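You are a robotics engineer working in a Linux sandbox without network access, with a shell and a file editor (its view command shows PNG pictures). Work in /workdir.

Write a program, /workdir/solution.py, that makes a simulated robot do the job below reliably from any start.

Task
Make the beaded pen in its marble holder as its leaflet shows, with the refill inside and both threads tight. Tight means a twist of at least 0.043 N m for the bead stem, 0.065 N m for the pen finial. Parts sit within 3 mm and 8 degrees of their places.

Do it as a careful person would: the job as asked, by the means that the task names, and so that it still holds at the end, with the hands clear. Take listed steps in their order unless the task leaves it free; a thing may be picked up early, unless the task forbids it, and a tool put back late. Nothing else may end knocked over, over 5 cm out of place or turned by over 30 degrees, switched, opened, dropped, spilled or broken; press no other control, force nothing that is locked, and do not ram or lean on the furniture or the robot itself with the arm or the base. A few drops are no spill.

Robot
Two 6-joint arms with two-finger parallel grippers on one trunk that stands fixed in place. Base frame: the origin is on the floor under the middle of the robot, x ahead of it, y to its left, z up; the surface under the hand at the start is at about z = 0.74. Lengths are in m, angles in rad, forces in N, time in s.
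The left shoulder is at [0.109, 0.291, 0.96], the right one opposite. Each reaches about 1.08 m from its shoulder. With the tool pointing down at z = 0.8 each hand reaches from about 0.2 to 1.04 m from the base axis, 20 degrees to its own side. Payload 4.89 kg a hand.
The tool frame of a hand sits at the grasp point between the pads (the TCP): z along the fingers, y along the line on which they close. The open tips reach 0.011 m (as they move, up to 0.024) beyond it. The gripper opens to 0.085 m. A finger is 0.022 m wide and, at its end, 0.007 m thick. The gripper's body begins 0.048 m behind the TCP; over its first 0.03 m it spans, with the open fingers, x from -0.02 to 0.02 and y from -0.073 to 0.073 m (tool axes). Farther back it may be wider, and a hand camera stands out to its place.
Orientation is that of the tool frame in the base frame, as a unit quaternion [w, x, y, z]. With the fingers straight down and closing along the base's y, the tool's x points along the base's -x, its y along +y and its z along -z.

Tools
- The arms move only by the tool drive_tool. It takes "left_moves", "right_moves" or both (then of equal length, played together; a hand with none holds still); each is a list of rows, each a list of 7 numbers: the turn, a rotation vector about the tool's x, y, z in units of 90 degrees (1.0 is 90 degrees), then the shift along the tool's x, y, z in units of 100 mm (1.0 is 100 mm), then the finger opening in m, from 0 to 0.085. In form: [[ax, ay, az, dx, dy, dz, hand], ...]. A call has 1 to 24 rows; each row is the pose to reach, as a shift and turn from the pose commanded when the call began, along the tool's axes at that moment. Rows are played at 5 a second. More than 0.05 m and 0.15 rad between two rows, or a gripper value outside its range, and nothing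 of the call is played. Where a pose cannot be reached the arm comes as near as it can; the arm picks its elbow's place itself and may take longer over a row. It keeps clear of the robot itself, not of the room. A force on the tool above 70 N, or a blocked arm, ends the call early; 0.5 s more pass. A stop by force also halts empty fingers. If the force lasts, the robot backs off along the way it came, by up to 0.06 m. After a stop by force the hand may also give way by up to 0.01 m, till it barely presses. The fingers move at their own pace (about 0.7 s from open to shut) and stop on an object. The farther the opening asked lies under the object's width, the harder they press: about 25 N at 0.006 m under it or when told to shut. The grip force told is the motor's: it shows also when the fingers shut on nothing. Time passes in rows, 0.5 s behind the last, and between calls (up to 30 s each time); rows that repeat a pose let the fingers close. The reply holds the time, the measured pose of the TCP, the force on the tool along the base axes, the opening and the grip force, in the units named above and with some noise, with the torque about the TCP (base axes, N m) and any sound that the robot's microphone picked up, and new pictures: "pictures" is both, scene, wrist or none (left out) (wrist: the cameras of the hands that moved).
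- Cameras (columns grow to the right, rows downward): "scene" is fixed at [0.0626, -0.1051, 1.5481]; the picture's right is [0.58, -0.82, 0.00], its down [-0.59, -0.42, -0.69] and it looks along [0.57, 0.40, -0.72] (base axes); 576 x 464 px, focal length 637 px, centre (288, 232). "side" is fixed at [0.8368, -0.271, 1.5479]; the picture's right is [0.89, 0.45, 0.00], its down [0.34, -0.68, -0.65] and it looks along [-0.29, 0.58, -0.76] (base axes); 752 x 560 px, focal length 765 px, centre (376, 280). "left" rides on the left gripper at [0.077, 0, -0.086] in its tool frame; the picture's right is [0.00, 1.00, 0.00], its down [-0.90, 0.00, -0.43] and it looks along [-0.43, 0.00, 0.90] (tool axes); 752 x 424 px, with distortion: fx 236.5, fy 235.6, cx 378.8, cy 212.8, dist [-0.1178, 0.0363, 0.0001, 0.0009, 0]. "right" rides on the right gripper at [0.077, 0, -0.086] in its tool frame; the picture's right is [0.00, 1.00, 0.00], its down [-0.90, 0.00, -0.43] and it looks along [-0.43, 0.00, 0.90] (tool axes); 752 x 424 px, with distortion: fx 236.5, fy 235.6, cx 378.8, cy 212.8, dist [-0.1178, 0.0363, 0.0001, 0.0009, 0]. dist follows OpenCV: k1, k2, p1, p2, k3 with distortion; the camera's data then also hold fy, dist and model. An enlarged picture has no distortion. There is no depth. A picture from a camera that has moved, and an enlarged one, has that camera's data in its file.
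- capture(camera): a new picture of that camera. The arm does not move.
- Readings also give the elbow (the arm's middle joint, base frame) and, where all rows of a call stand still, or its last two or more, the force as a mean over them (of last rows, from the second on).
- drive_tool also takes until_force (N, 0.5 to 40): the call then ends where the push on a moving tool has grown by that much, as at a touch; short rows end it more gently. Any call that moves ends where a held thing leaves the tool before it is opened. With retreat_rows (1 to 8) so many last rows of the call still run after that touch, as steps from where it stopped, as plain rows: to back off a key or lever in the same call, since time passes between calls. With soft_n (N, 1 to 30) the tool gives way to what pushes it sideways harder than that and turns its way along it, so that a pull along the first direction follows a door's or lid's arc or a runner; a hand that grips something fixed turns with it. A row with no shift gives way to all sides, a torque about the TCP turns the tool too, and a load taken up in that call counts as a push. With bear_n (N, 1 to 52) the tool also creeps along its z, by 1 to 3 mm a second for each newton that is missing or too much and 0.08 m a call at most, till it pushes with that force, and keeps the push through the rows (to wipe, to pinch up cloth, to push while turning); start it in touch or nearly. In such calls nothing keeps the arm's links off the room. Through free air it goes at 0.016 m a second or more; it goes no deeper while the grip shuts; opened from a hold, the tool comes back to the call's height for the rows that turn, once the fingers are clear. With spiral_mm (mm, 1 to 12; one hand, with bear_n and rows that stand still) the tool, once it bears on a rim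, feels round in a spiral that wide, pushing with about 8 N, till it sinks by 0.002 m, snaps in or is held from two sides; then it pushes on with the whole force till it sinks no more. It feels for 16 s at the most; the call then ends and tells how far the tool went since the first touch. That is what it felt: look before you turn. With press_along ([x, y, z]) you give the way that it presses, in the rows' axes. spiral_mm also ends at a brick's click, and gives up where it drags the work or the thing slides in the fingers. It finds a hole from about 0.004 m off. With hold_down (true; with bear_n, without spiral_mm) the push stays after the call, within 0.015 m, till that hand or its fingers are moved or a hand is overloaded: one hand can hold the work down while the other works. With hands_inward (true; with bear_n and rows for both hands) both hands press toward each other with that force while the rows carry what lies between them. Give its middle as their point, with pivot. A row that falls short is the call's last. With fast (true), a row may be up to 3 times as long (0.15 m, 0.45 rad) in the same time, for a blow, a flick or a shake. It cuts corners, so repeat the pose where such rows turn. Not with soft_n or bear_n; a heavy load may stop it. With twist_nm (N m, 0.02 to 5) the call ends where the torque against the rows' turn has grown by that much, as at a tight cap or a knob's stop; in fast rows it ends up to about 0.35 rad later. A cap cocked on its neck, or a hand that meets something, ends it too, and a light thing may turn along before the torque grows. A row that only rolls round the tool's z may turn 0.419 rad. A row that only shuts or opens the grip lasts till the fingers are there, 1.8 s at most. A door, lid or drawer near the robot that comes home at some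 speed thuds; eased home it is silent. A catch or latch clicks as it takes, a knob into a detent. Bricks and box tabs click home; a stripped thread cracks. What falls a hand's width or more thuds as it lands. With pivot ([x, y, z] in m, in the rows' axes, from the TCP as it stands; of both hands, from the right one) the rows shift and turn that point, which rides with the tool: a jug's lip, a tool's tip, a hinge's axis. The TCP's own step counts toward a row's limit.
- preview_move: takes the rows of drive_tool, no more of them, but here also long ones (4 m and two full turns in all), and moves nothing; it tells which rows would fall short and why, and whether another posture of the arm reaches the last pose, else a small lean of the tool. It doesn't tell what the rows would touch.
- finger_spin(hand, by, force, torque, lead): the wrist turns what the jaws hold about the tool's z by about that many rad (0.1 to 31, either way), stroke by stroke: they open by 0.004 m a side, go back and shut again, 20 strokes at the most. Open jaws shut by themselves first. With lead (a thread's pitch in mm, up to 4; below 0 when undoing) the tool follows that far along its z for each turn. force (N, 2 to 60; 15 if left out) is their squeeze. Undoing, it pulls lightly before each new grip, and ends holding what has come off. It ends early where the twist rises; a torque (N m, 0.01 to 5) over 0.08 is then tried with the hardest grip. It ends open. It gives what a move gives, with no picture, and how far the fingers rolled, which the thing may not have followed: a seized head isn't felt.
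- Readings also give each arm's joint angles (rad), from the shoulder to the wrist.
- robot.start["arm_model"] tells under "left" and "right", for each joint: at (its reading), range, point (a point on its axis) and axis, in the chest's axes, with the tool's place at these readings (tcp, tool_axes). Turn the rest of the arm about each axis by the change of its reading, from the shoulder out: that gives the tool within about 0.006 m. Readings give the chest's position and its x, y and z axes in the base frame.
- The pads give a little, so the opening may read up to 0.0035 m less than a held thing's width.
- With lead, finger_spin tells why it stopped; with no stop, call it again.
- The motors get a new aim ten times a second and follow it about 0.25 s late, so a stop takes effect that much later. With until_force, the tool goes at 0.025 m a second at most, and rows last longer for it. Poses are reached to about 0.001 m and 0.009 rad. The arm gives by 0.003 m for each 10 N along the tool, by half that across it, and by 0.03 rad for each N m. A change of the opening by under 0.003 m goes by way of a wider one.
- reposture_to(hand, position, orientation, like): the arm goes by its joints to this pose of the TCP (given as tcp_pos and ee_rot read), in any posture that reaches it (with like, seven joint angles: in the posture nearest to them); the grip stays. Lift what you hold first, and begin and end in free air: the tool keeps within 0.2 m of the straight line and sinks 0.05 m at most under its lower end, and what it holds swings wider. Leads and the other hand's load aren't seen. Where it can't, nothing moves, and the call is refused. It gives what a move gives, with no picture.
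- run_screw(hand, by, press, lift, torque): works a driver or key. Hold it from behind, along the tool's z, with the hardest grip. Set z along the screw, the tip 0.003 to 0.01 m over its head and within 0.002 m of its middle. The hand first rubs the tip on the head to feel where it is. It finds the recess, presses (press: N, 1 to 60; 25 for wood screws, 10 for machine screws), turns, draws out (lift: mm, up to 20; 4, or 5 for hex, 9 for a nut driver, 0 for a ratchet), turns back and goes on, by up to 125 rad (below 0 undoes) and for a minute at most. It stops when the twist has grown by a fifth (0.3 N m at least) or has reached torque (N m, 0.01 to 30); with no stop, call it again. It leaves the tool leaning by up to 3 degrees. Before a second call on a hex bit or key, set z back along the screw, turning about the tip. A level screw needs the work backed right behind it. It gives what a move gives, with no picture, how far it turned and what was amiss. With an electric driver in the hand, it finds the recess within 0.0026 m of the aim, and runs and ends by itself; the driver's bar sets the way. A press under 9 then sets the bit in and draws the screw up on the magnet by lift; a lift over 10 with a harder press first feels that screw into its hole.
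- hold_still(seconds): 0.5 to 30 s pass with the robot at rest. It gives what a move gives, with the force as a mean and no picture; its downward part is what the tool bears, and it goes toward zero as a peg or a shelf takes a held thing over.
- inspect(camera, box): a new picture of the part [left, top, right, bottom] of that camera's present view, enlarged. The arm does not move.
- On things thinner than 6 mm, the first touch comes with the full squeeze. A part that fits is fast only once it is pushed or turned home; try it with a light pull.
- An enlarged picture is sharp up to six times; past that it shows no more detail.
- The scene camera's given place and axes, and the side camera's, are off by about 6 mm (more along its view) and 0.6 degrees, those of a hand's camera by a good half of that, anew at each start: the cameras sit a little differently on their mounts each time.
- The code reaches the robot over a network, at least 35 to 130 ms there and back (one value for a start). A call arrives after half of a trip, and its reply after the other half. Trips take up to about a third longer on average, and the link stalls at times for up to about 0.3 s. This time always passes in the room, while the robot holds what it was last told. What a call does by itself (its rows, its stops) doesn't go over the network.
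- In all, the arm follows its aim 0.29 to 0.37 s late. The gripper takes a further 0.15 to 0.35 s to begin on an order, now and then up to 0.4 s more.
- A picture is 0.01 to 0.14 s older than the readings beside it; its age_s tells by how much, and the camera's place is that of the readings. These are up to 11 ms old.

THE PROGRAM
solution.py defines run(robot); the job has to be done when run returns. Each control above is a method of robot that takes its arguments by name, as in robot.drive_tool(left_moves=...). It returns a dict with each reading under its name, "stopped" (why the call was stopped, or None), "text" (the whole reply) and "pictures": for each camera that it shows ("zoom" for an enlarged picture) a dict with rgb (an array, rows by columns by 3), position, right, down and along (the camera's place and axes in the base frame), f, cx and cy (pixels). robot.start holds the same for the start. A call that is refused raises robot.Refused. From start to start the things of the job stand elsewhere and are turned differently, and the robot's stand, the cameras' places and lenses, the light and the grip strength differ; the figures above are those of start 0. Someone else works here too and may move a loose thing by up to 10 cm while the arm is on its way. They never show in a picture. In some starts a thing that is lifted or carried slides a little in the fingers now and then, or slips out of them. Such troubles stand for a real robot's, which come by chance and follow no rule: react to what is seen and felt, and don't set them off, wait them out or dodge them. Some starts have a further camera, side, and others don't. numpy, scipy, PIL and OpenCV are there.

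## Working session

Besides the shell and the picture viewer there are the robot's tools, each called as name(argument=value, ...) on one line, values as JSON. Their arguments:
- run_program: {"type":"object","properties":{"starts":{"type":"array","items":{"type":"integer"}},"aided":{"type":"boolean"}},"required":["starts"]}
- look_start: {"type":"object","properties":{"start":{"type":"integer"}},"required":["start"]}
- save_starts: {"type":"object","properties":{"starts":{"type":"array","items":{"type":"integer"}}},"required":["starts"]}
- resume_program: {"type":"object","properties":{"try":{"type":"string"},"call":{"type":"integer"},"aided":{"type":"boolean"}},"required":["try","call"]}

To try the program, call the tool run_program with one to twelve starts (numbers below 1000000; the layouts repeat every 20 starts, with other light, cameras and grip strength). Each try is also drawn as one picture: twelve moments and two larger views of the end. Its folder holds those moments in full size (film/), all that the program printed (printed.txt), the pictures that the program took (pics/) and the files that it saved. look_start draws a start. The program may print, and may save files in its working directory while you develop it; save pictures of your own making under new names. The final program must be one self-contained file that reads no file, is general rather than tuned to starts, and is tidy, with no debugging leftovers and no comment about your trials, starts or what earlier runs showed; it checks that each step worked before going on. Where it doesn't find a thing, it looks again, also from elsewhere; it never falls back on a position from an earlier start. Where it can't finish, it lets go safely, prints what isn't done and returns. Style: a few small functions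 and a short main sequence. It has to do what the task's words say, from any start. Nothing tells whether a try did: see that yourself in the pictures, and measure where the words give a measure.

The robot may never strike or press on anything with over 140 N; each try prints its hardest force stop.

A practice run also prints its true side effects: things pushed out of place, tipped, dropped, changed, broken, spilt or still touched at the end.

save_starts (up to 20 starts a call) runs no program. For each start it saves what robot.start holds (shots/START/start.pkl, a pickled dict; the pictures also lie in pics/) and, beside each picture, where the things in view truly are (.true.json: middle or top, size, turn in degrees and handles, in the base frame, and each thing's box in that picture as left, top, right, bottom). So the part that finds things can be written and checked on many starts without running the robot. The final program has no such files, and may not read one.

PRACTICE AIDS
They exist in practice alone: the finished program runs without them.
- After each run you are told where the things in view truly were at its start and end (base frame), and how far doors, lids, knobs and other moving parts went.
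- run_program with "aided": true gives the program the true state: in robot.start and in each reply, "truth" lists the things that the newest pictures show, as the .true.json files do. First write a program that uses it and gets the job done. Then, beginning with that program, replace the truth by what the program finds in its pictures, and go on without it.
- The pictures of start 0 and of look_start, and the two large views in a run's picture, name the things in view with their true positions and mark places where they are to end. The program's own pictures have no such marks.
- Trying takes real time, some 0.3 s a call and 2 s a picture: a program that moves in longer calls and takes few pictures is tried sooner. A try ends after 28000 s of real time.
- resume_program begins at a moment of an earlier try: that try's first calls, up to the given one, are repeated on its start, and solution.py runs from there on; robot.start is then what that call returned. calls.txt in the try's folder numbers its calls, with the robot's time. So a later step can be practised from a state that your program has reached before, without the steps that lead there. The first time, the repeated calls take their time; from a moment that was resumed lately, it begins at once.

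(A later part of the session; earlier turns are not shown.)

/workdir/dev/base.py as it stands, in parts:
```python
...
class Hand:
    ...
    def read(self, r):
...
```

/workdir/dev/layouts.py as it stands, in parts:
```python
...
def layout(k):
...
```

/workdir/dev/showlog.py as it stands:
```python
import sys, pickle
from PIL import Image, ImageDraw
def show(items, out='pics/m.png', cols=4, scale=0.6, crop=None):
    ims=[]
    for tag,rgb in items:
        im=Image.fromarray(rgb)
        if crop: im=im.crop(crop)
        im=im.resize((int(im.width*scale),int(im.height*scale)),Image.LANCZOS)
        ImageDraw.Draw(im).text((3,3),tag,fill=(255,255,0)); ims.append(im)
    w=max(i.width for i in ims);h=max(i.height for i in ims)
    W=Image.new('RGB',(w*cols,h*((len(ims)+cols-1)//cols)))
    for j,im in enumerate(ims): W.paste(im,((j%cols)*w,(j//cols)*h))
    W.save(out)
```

View /workdir/pics/m.png

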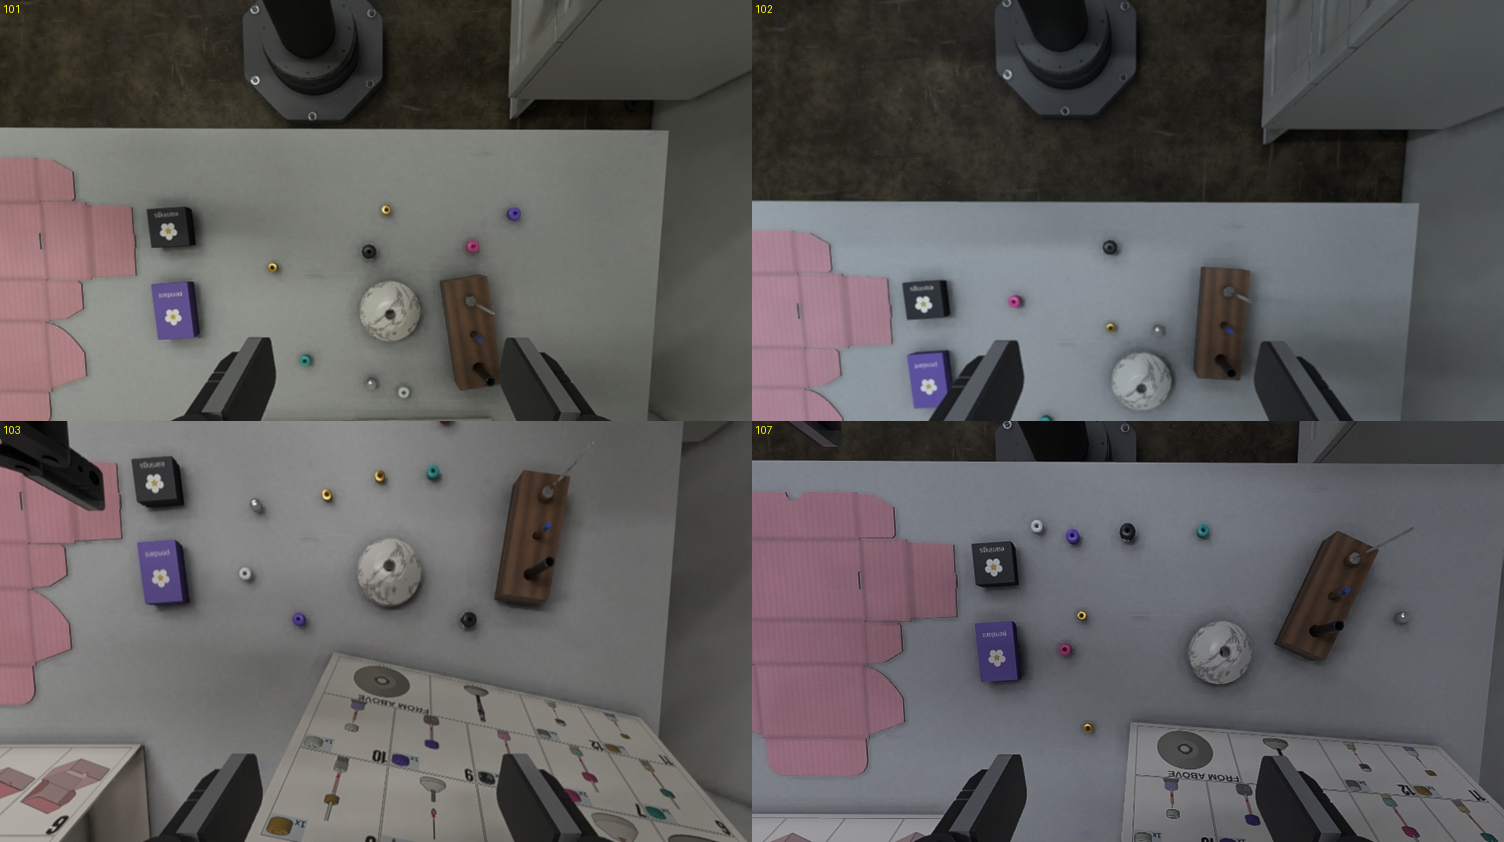

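```bash
cd /workdir && cat > src/a_head.py <<'E'
"""Makes the beaded pen in its marble holder.

The left hand fetches every part and finds it with its own camera, by matching the part's
outline to the picture. The right hand holds the barrel while a thread is turned.
"""
from collections import namedtuple

import cv2
import numpy as np
from scipy import ndimage
from scipy.optimize import least_squares
from scipy.spatial.transform import Rotation

X, Y, Z = np.eye(3)

# Heights above the floor, in m.
TABLE = 0.740
BLOCK_TOP = TABLE + 0.034
HOLDER_TOP = TABLE + 0.042
BARREL_TOP = TABLE + 0.084
COLLAR_TOP = TABLE + 0.096
ROD_TOP = TABLE + 0.180
TRAVEL = ROD_TOP + 0.045

# A part is a solid of revolution: convex bodies and sharp rings, as (radius, height) over its foot.
# Its tint is its colour against the table's: log red/green, log blue/green, log brightness.
Part = namedtuple('Part', 'name bodies rings tint', defaults=[(), None])
Pose = namedtuple('Pose', 'foot axis')


def rounded(radius, height, corner, lower_corner):
    turns = np.linspace(0, np.pi / 2, 6)
    return ([(radius - lower_corner * (1 - np.sin(t)), lower_corner * (1 - np.cos(t))) for t in turns]
            + [(radius - corner * (1 - np.cos(t)), height - corner * (1 - np.sin(t))) for t in turns])


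def bead(name, radius, height, corner, tint):
    return Part(name + ' bead', [rounded(radius, height, corner, corner)], [(0.0032, height)], tint)


BRASS = bead('brass', 0.0064, 0.008, 0.0007, (0.35, -0.75, 0.0))
TEAL = bead('teal', 0.0076, 0.010, 0.0024, (-0.7, -0.05, -0.3))
PINK = bead('pink', 0.0084, 0.012, 0.0030, (0.85, 0.45, -0.3))
DAISY = bead('daisy', 0.0097, 0.016, 0.0043, (0.0, 0.0, -0.85))
PURPLE = bead('purple', 0.0084, 0.012, 0.0030, (0.3, 0.8, -0.35))
WHITE = bead('white', 0.0076, 0.010, 0.0024, (0.0, 0.0, 0.25))
FINIAL = Part('finial', [rounded(0.0070, 0.014, 0.0068, 0.0005)], [], (0.0, 0.0, 0.0))
BEADS = [BRASS, TEAL, PINK, DAISY, PURPLE, WHITE, BRASS]
SMALL_PARTS = [BRASS, TEAL, PINK, DAISY, PURPLE, WHITE, FINIAL]
BARREL = Part('barrel', [[(0.0008, 0), (0.0059, 0.016), (0.0059, 0.078)]], [(0.0059, 0.078), (0.0047, 0.078)])
REFILL = Part('refill', [[(0.0005, 0), (0.003, 0.009), (0.003, 0.046)],
                         [(0.003, 0.046), (0.003, 0.054), (0.002, 0.055)]])
STEM = Part('stem', [[(0.0064, 0.007), (0.0064, 0.019)], [(0.0014, 0.019), (0.0014, 0.101), (0.0004, 0.103)]],
            [(0.0064, 0.019)])
HOLDER = Part('holder', [], [(0.0063, 0.0405), (0.0078, 0.042)])


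class Failed(Exception):
    """The job can't go on."""


def unit(v):
    return v / np.linalg.norm(v, axis=-1, keepdims=True)


def height(part):
    return max(h for body in part.bodies for _, h in body)


def radius(part):
    return max(r for body in part.bodies for r, _ in body)


def at_height(point, z):
    return np.array([point[0], point[1], z])


def turn(vector):
    return Rotation.from_rotvec(vector).as_matrix()


def downward(yaw, tilt=0.0):
    """Orientation of a hand that points down, tipped about the line on which it closes."""
    return turn(yaw * Z) @ np.diag([-1.0, 1.0, -1.0]) @ turn(tilt * Y)


def sideways(heading, dip=0.2):
    """Orientation of a hand that points nearly level, with its camera on top."""
    return downward(heading, dip - np.pi / 2)


E
cat > src/b_vision.py <<'E'
# ---------------------------------------------------------------- pictures

def slopes(rgb, blur):
    """Colour slopes along the columns and the rows, relative to the local brightness."""
    soft = cv2.GaussianBlur(np.log(rgb.astype(np.float32) + 15), (0, 0), blur)
    return cv2.Sobel(soft, -1, 1, 0) * (blur / 8), cv2.Sobel(soft, -1, 0, 1) * (blur / 8)


def crossing(gx, gy, nx, ny):
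    """How strongly the colour changes along the direction n, and not across it."""
    return np.maximum(np.linalg.norm(gx * nx + gy * ny, axis=-1) - np.linalg.norm(gx * ny - gy * nx, axis=-1), 0)


class View:
    """A picture of a hand's camera, with the camera's place corrected by the error of its mount."""

    def __init__(self, picture, hand_pos, hand_rot, mount):
        self.rgb, self.hand_pos, self.hand_rot = picture['rgb'], hand_pos, hand_rot
        self.focal = np.array([picture['f'], picture.get('fy', picture['f'])])
        self.centre = np.array([picture['cx'], picture['cy']]) - 0.5
        self.bend = picture.get('dist', [0, 0])[:2]
        self.given = Rotation.from_matrix([picture['right'], picture['down'], picture['along']]).as_matrix()
        self.slopes = {}
        self.remount(mount)

    def remount(self, mount):
        self.pos = self.hand_pos + mount[:3] @ self.given
        self.axes = turn(mount[3:]) @ self.given

    def project(self, points):
        local = (points - self.pos) @ self.axes.T
        flat = local[..., :2] / np.maximum(local[..., 2:], 1e-3)
        r2 = (flat * flat).sum(-1, keepdims=True)
        return flat * (1 + self.bend[0] * r2 + self.bend[1] * r2 * r2) * self.focal + self.centre

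    def shows(self, pixels):
        return ((pixels > 1) & (pixels < np.array(self.rgb.shape[1::-1]) - 2)).all(-1)

    def scale(self, point):
        """Pixels per metre at that point."""
        return self.focal[0] / ((point - self.pos) @ self.axes[2])

    def colours(self, points):
        pixels = self.project(points).astype(np.float32)
        return cv2.remap(self.rgb, pixels[..., 0], pixels[..., 1], cv2.INTER_LINEAR)

    def contrast(self, pixels, normals, blur=1.0):
        """Edge strength at rows of pixels, each row with its own normal."""
        if blur not in self.slopes:
            self.slopes[blur] = slopes(self.rgb, blur)
        pixels = pixels.astype(np.float32)
        gx, gy = (cv2.remap(g, pixels[..., 0], pixels[..., 1], cv2.INTER_LINEAR) for g in self.slopes[blur])
        return crossing(gx, gy, normals[:, None, :1], normals[:, None, 1:])


def circle(centre, size, axis=Z, count=48):
    u = unit(np.cross(axis, X if abs(axis[0]) < 0.8 else Y))
    angles = np.linspace(0, 2 * np.pi, count, endpoint=False)[:, None]
    return centre + size * (np.cos(angles) * u + np.sin(angles) * np.cross(axis, u))


def silhouette(view, body, pose, count=96):
    surface = np.concatenate([circle(pose.foot + h * pose.axis, r, pose.axis, 72) for r, h in body])
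    pixels = view.project(surface)
    hull = cv2.convexHull(pixels.astype(np.float32), returnPoints=False)[:, 0]
    hull = np.r_[hull, hull[0]]
    way = np.r_[0, np.cumsum(np.linalg.norm(np.diff(pixels[hull], axis=0), axis=1))]
    stops = np.linspace(0, way[-1], count, endpoint=False)
    return np.stack([np.interp(stops, way, coordinate) for coordinate in surface[hull].T], 1)


def outline(view, part, pose, floor=0.0):
    """Points on the part's visible edges above the floor height, and their normals in the picture."""
    loops = [silhouette(view, body, pose) for body in part.bodies]
    loops += [circle(pose.foot + h * pose.axis, r, pose.axis) for r, h in part.rings]
    pixels = [view.project(loop) for loop in loops]
    along = np.concatenate([unit(np.roll(p, -1, 0) - np.roll(p, 1, 0)) for p in pixels])
    points = np.concatenate(loops)
    keep = (points[:, 2] > floor) & view.shows(np.concatenate(pixels))
    return points[keep], along[keep, ::-1] * [1, -1]


def agreement(view, points, normals, shifts=np.zeros((1, 3)), blur=1.0):
    """For each shift of the outline, the share of it that lies on edges of the picture."""
    if len(points) < 10:
        return np.zeros(len(shifts))
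    contrast = view.contrast(view.project(points[:, None] + shifts), normals, blur)
    return (contrast / (contrast + 0.015)).mean(0)


def nearest_edges(view, points, normals, reach):
    """The picture's edges within reach (pixels) of the outline, and a weight for each."""
    steps = np.linspace(-reach, reach, 25)
    pixels = view.project(points)
    contrast = view.contrast(pixels[:, None] + steps[:, None] * normals[:, None], normals)
    best = (contrast * (1 - 0.4 * (steps / reach) ** 2)).argmax(1)
    strength = contrast[np.arange(len(best)), best] * (best > 0) * (best < len(steps) - 1)
    return pixels + steps[best, None] * normals, strength / (strength + 0.015)


def search(views, part, pose, reach, floor=0.0):
    """The pose, shifted level by up to reach, where the part's outline agrees best with the pictures."""
    steps = np.linspace(-reach, reach, 41)
    shifts = np.stack(np.meshgrid(steps, steps, [0]), -1).reshape(-1, 3)
    total = 0
    for view in views:
        blur = max(1.0, round(view.scale(pose.foot) * reach / 40))
        total = total + agreement(view, *outline(view, part, pose, floor), shifts, blur)
    return Pose(pose.foot + shifts[total.argmax()], pose.axis)


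def refine(views, part, pose, floor=0.0, rise=0.0, lean=0.0):
    """Fits the pose to the edges; it may also rise (m) and lean (rad) by about so much. Gives pose and score."""
    give = np.array([0.003, 0.003, rise, lean, lean, lean])
    middle, change = pose.foot + pose.axis * (height(part) / 2 if part.bodies else 0), np.zeros(6)

    def moved(points, change):
        return (points - middle) @ turn(change[3:] * give[3:]).T + middle + change[:3] * give[:3]

    def posed(change):
        return Pose(moved(pose.foot, change), turn(change[3:] * give[3:]) @ pose.axis)

    for reach in (5, 3, 2):
        pairs = []
        for view in views:
            points, normals = outline(view, part, posed(change), floor)
            if len(points):
                at_rest = (points - middle - change[:3] * give[:3]) @ turn(change[3:] * give[3:]) + middle
                pairs.append((view, at_rest, normals, *nearest_edges(view, points, normals, reach)))
        change = least_squares(lambda c: np.concatenate([c] + [
            ((view.project(moved(points, c)) - edges) * normals).sum(1) * weights
            for view, points, normals, edges, weights in pairs]), change, loss='soft_l1', f_scale=reach / 5).x
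    pose = posed(change)
    return pose, np.mean([agreement(view, *outline(view, part, pose, floor))[0] for view in views])


def locate(views, part, pose, reach, floor=0.0, rise=0.0, lean=0.0):
    """Where the part is, near the given pose, and how well its outline agrees there (0 to 1)."""
    pose = search(views, part, pose, reach, floor)
    if reach > 0.006:
        pose = search(views, part, pose, 0.002, floor)
    return refine(views, part, pose, floor, rise, lean)


E
cat > src/c_survey.py <<'E'
# ---------------------------------------------------------------- the table from above

Sighting = namedtuple('Sighting', 'place tint')


def tint(colour, table_colour):
    red, green, blue = np.log((np.asarray(colour, float) + 15) / (table_colour + 15.0))
    return np.array([red - green, blue - green, (red + green + blue) / 3])


def tint_gap(part, seen):
    return np.linalg.norm((seen - part.tint) * [1, 1, 0.6])


class Survey:
    """A map of the table at 1 mm a cell, made from one picture from high up."""

    def __init__(self, view):
        self.view = view
        steps = np.arange(-450, 451) * 1e-3
        self.cells = np.stack(np.broadcast_arrays(view.pos[0] + steps[:, None], view.pos[1] + steps, 0.0), -1)
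        self.image = view.colours(self.cells + (TABLE + 0.007) * Z)
        self.slopes = slopes(self.image, 1.0)
        seen = view.shows(view.project(self.cells + TABLE * Z))
        plain = seen & (np.sqrt(sum(g * g for g in self.slopes).sum(-1)) < 0.022)
        patches, _ = ndimage.label(ndimage.binary_opening(plain, np.ones((5, 5))))
        light = self.image.min(-1) > 0.75 * np.percentile(self.image[seen].min(-1), 80)
        self.bare = patches == np.bincount(patches[light & (patches > 0)]).argmax()
        self.table_colour = np.median(self.image[self.bare], 0)
        self.heights = np.where(seen, 1.7e-3 * ndimage.distance_transform_edt(~self.bare), 0)

    def place(self, cell, z):
        return self.cells[tuple(cell)] + z * Z

    def share_bare(self, cell, size):
        around = np.round(circle(np.r_[cell, 0], size)[:, :2]).astype(int).clip(0, len(self.bare) - 1)
        return self.bare[tuple(around.T)].mean()

    @staticmethod
    def discs(image, sizes, count):
        """The cells that look most like the middle of a disc of one of these radii (mm), with their scores."""
        gx, gy = slopes(image, 1.0)
        maps = np.zeros((len(sizes),) + image.shape[:2], np.float32)
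        for angle in np.linspace(0, np.pi, 12, endpoint=False):
            nx, ny = float(np.cos(angle)), float(np.sin(angle))
            contrast = crossing(gx, gy, nx, ny)
            contrast /= contrast + 0.02
            for total, size in zip(maps, sizes):
                for way in (size, -size):
                    total += cv2.warpAffine(contrast, np.float32([[1, 0, way * nx], [0, 1, way * ny]]), image.shape[1::-1])
        score = maps.max(0) / 24
        tops = np.argwhere((score == ndimage.maximum_filter(score, 15)) & (score > 0.25))
        return sorted(((score[tuple(cell)], cell) for cell in tops), key=lambda top: -top[0])[:count]

    def holder(self):
        image = self.view.colours(self.cells + (TABLE + 0.014) * Z)
        for _, cell in self.discs(image, (39, 40.5), 8):
            inside = image[cell[0] - 25:cell[0] + 26, cell[1] - 25:cell[1] + 26].reshape(-1, 3)
            if self.share_bare(cell, 55) > 0.4 and np.abs(tint(np.median(inside, 0), self.table_colour)).max() < 0.4:
                return self.place(cell, TABLE)

    def block(self):
        """The middle of the wooden block's top and the direction of its row of parts, away from the robot."""
        shades = np.log((self.view.colours(self.cells + BLOCK_TOP * Z) + 15.0) / (self.table_colour + 15.0))
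        red, green, blue = cv2.GaussianBlur(shades, (0, 0), 1.0).transpose(2, 0, 1)
        brown = (red - green > 0.15) & (green - blue > 0.05) & (green < -0.25)
        patches, _ = ndimage.label(ndimage.binary_opening(ndimage.binary_closing(brown, np.ones((5, 5))), np.ones((7, 7))))
        for number in np.nonzero(np.bincount(patches.ravel())[1:] > 4000)[0] + 1:
            middle, sides, angle = cv2.minAreaRect(np.argwhere(patches == number).astype(np.float32))
            if 45 < min(sides) < 85 and 125 < max(sides) < 175:
                angle = np.radians(angle) + (np.pi / 2 if sides[1] > sides[0] else 0)
                row = np.array([np.cos(angle), np.sin(angle), 0])
                return self.place(np.round(middle).astype(int), BLOCK_TOP), row * np.sign(row[0] + 1e-9)

    def small_things(self):
        """Everything of a bead's size that lies on bare table."""
        found = []
        for score, cell in self.discs(self.image, (6, 7, 8, 9, 10), 200):
            if score > 0.4 and self.share_bare(cell, 19) > 0.4:
                place = self.place(cell, TABLE)
                body = self.view.colours(circle(place + 0.008 * Z, 0.0045)[None])[0]
                around = self.view.colours(circle(place, 0.019)[None])[0]
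                found.append(Sighting(place, tint(np.median(body, 0), np.median(around, 0))))
        return found


E
cat > dev/tsurvey.py <<'E'
import sys,pickle,time; sys.path.insert(0,'dev')
exec(open('src/a_head.py').read()+open('src/b_vision.py').read()+open('src/c_survey.py').read())
from showlog import show; from layouts import layout
np.set_printoptions(precision=2,suppress=True,linewidth=170)
def mk(l):
    p=l['pic']; G=Rotation.from_matrix([p['right'],p['down'],p['along']]).as_matrix()
    return View(p,l['pos'],l['rot'],np.r_[G@(p['position']-l['pos']),0,0,0])
if __name__=='__main__':
  out=[]; tints={}
  for s in (101,102,103,107,110,114,116,119):
    L=pickle.load(open(f'runs/010_start{s}/log.pkl','rb'))
    t0=time.time(); S=Survey(mk(L[1])); h=S.holder(); b=S.block(); th=S.small_things(); T=layout(s)
    print(s,'%.1fs'%(time.time()-t0),'holder',None if h is None else h*1000,'block',b and (b[0]*1000,b[1]),[t['centre'] for t in T if 'refill' in t['name']])
    small=[t for t in T if ('bead' in t['name'] and 'stem' not in t['name']) or 'finial' in t['name']]
    hit=set()
    for f in th:
        d=[np.linalg.norm(f.place[:2]-t['centre'][:2]) for t in small]; k=np.argmin(d)
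        if d[k]<.008: hit.add(k); tints.setdefault(small[k]['name'],[]).append(np.r_[f.tint,d[k]*1000])
        else: print('   false',f.place*1000,f.tint)
    print('   missed',[(t['name'],t['centre']) for k,t in enumerate(small) if k not in hit])
    vis=S.image.copy(); vis[S.bare]=vis[S.bare]*[.6,1,.6]; out.append((str(s),vis[130:720,80:820]))
  for n,a in tints.items(): a=np.array(a); print(n,len(a),a.mean(0),a.min(0),a.max(0))
  show(out,cols=4,scale=0.5)
E
python3 dev/tsurvey.py
```

```text
101 4.3s holder [738.1 230.6 740. ] block (array([763.1, 335.6, 774. ]), array([0.99, 0.16, 0.  ])) [[0.762, 0.337, 0.777]]
   false [782.1  62.6 740. ] [ 0.01 -0.01 -1.24]
   false [784.1  43.6 740. ] [ 0.    0.   -0.22]
   false [646.1 -77.4 740. ] [ 0.01  0.09 -0.78]
   false [801.1 442.6 740. ] [-0.   -0.   -0.43]
   false [784.1 414.6 740. ] [ 0.    0.   -0.09]
   missed []
102 4.1s holder [835.7 231.  740. ] block (array([752.7, 333. , 774. ]), array([ 1.  , -0.05, -0.  ])) [[0.754, 0.334, 0.777]]
   false [800.7 -35.  740. ] [ 0.13  0.38 -0.97]
   false [788.7  55.  740. ] [ 0.    0.   -1.25]
   false [789.7  36.  740. ] [-0.01 -0.01 -0.14]
   false [743.7 -80.  740. ] [ 0.    0.06 -0.84]
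   false [790.7 421.  740. ] [ 0.01 -0.   -0.03]
   missed [('purple clay bead', [0.887, 0.478, 0.746]), ('white clay bead', [0.917, 0.186, 0.745]), ('brass spacer bead', [0.821, 0.041, 0.744])]
103 3.4s holder [530.4 229.5 740. ] block (array([497.4, 400.5, 774. ]), array([ 0.99, -0.14, -0.  ])) [[0.499, 0.406, 0.777]]
   false [398.4 -79.5 740. ] [-0.01  0.07 -0.41]
   false [777.4  40.5 740. ] [-0.01 -0.02 -1.04]
   false [419.4 450.5 740. ] [ 0.19 -0.12 -0.39]
   false [776.4  21.5 740. ] [ 0.01  0.01 -0.02]
   false [414.4 402.5 740. ] [ 0.14 -0.13 -0.25]
   false [354.4 310.5 740. ] [ 0.    0.01 -0.15]
   false [354.4 285.5 740. ] [ 0.    0.   -0.04]
   false [500.4 -81.5 740. ] [ 0.06  0.23 -0.09]
   false [637.4 159.5 740. ] [ 0.02 -0.04  0.04]
   false [ 404.4 -123.5  740. ] [ 0.25  0.05 -0.02]
   missed [('pink clay bead', [0.344, 0.299, 0.746])]
107 3.1s holder [635.9 331.4 740. ] block (array([569.9, 454.4, 774. ]), array([ 0.92, -0.4 , -0.  ])) [[0.567, 0.459, 0.777]]
   false [778.9  61.4 740. ] [ 0.01 -0.01 -1.09]
   false [777.9  42.4 740. ] [ 0.01  0.01 -0.35]
   false [732.9 221.4 740. ] [ 0.02 -0.02  0.14]
   false [605.9  25.4 740. ] [ 0.15  0.38 -0.15]
   missed []
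110 3.1s holder [532.7 229.4 740. ] block (array([446.7, 342.4, 774. ]), array([0.98, 0.21, 0.  ])) [[0.447, 0.346, 0.777]]
   false [401.7 -80.6 740. ] [ 0.01  0.06 -0.37]
   false [687.7  58.4 740. ] [ 0.01 -0.02  0.08]
   false [505.7 -83.6 740. ] [ 0.09  0.32 -0.15]
   false [ 626.7 -195.6  740. ] [ 0.28  0.07 -0.02]
   false [ 486.7 -117.6  740. ] [ 0.27  0.05 -0.07]
   false [567.7 -82.6 740. ] [ 0.1   0.16 -0.06]
   false [397.7 -31.6 740. ] [ 0.    0.   -0.02]
   missed [('brass spacer bead', [0.331, 0.372, 0.744])]
114 3.1s holder [687.2 279.  740. ] block (array([616.2, 444. , 774. ]), array([1.  , 0.07, 0.  ])) [[0.613, 0.451, 0.777]]
   false [544.2 483.  740. ] [ 0.23 -0.18 -0.47]
   false [ 468.2 -158.   740. ] [-0.01 -0.02 -0.98]
   false [790.2  31.  740. ] [ 0.02 -0.02 -1.24]
   false [791.2 391.  740. ] [ 0.01  0.01 -0.88]
   false [812.2 442.  740. ] [ 0.02  0.01 -0.62]
   false [790.2   9.  740. ] [ 0.01  0.01 -0.03]
   false [793.2 412.  740. ] [-0.    0.   -0.08]
   false [677.2 508.  740. ] [-0.    0.    0.01]
   false [657.2 -34.  740. ] [ 0.14  0.32 -0.12]
   false [677.2 321.  740. ] [ 0.02  0.   -0.16]
   missed []
116 3.1s holder [738.  232.3 740. ] block (array([634. , 380.3, 774. ]), array([0.88, 0.47, 0.  ])) [[0.629, 0.381, 0.777]]
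   false [704.  -34.7 740. ] [ 0.1   0.25 -0.94]
   false [786.   58.3 740. ] [ 0.   -0.01 -1.22]
   false [790.  406.3 740. ] [ 0.01  0.01 -0.86]
   false [788.   38.3 740. ] [-0.01  0.01 -0.14]
   false [560.  381.3 740. ] [ 0.22 -0.18 -0.49]
   false [790.  427.3 740. ] [ 0.   -0.01 -0.02]
   false [887.  538.3 740. ] [-0.02 -0.02  0.39]
   missed []
119 3.0s holder [637.5 231.2 740. ] block (array([634.5, 371.2, 774. ]), array([0.99, 0.15, 0.  ])) [[0.632, 0.378, 0.777]]
   false [789.5  52.2 740. ] [ 0.02 -0.03 -1.15]
   false [785.5  34.2 740. ] [-0.    0.02 -0.24]
   false [ 725.5 -189.8  740. ] [ 0.26  0.07 -0.01]
   missed []
daisy clay bead 8 [-0.    0.05 -0.79  2.73] [-0.02  0.03 -0.95  1.04] [ 0.01  0.06 -0.43  4.74]
white clay bead 7 [-0.   -0.01  0.31  3.45] [-0.01 -0.03  0.28  2.62] [ 0.01 -0.    0.35  4.84]
brass spacer bead 14 [ 0.16 -0.43 -0.09  2.96] [ 0.09 -0.47 -0.46  0.67] [ 0.19 -0.36  0.2   4.84]
purple clay bead 7 [ 0.21  0.69 -0.29  3.42] [ 0.2   0.65 -0.39  1.63] [ 0.22  0.71 -0.18  5.64]
teal clay bead 8 [-0.62 -0.01 -0.44  3.68] [-0.69 -0.03 -0.63  0.64] [-0.42  0.   -0.32  7.57]
pink clay bead 7 [ 0.73  0.43 -0.14  2.7 ] [ 0.6   0.33 -0.34  0.3 ] [ 0.8   0.49 -0.04  4.39]
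pen finial 8 [ 0.01 -0.01 -0.21  4.31] [-0.01 -0.01 -0.43  1.02] [ 0.02 -0.   -0.01  6.47]
```

```bash
cd /workdir && cat > /tmp/s.py <<'E'
import sys; sys.path.insert(0,'dev')
from tsurvey import *
tr=[];fa=[]
for s in (101,102,103,107,110,114,116,119):
    L=pickle.load(open(f'runs/010_start{s}/log.pkl','rb'))
    l=L[1]; l['pic']['rgb']=l['pic']['rgb'][:330].copy()
    S=Survey(mk(l)); T=layout(s)
    small=[t for t in T if ('bead' in t['name'] and 'stem' not in t['name']) or 'finial' in t['name']]
    for score,cell in S.discs(S.image,(6,7,8,9,10),200):
        p=S.place(cell,TABLE); d=[np.linalg.norm(p[:2]-t['centre'][:2]) for t in small]; k=np.argmin(d)
        row=(round(float(score),2),round(S.share_bare(cell,17),2),round(S.share_bare(cell,21),2),s,(p[:2]*1000).round().tolist())
        if d[k]<.008: tr.append(row+(small[k]['name'],))
        elif S.share_bare(cell,19)>0.3: fa.append(row)
print(*sorted(tr)[:8],sep='\n'); print(*sorted(tr,key=lambda r:r[2])[:6],sep='\n'); print(); print(*sorted(fa)[::-1][:14],sep='\n')
E
python3 /tmp/s.py
```

```text
(0.6, np.float64(0.5), np.float64(0.5), 102, [761.0, 253.0], 'pen finial')
(0.63, np.float64(0.52), np.float64(0.52), 102, [761.0, 190.0], 'brass spacer bead')
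(0.64, np.float64(0.54), np.float64(0.9), 107, [593.0, 567.0], 'pen finial')
(0.7, np.float64(0.73), np.float64(0.9), 103, [454.0, 68.0], 'pen finial')
(0.7, np.float64(0.79), np.float64(0.9), 114, [502.0, 98.0], 'pen finial')
(0.72, np.float64(0.69), np.float64(0.71), 119, [608.0, 112.0], 'pen finial')
(0.72, np.float64(0.79), np.float64(0.94), 110, [519.0, 157.0], 'pen finial')
(0.72, np.float64(0.98), np.float64(1.0), 116, [741.0, 157.0], 'pen finial')
(0.6, np.float64(0.5), np.float64(0.5), 102, [761.0, 253.0], 'pen finial')
(0.63, np.float64(0.52), np.float64(0.52), 102, [761.0, 190.0], 'brass spacer bead')
(0.93, np.float64(0.29), np.float64(0.54), 103, [589.0, 334.0], 'daisy clay bead')
(0.84, np.float64(0.38), np.float64(0.54), 119, [638.0, 111.0], 'pink clay bead')
(0.94, np.float64(0.02), np.float64(0.56), 110, [607.0, 275.0], 'daisy clay bead')
(0.93, np.float64(0.44), np.float64(0.65), 107, [484.0, 213.0], 'daisy clay bead')

(0.95, np.float64(0.31), np.float64(0.31), 114, [661.0, 502.0])
(0.94, np.float64(0.27), np.float64(0.33), 114, [439.0, 62.0])
(0.76, np.float64(0.27), np.float64(0.31), 101, [497.0, 391.0])
(0.72, np.float64(0.35), np.float64(0.35), 119, [398.0, 189.0])
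(0.72, np.float64(0.31), np.float64(0.35), 116, [495.0, 396.0])
(0.69, np.float64(0.31), np.float64(0.35), 114, [442.0, 226.0])
(0.68, np.float64(0.42), np.float64(0.42), 114, [544.0, 483.0])
(0.68, np.float64(0.31), np.float64(0.48), 102, [704.0, -35.0])
(0.67, np.float64(0.35), np.float64(0.38), 107, [396.0, 190.0])
(0.67, np.float64(0.27), np.float64(0.31), 102, [589.0, 88.0])
(0.66, np.float64(0.31), np.float64(0.46), 116, [704.0, -35.0])
(0.66, np.float64(0.23), np.float64(0.4), 101, [705.0, -34.0])
(0.65, np.float64(0.33), np.float64(0.4), 119, [564.0, 397.0])
(0.65, np.float64(0.25), np.float64(0.46), 103, [398.0, -79.0])
```

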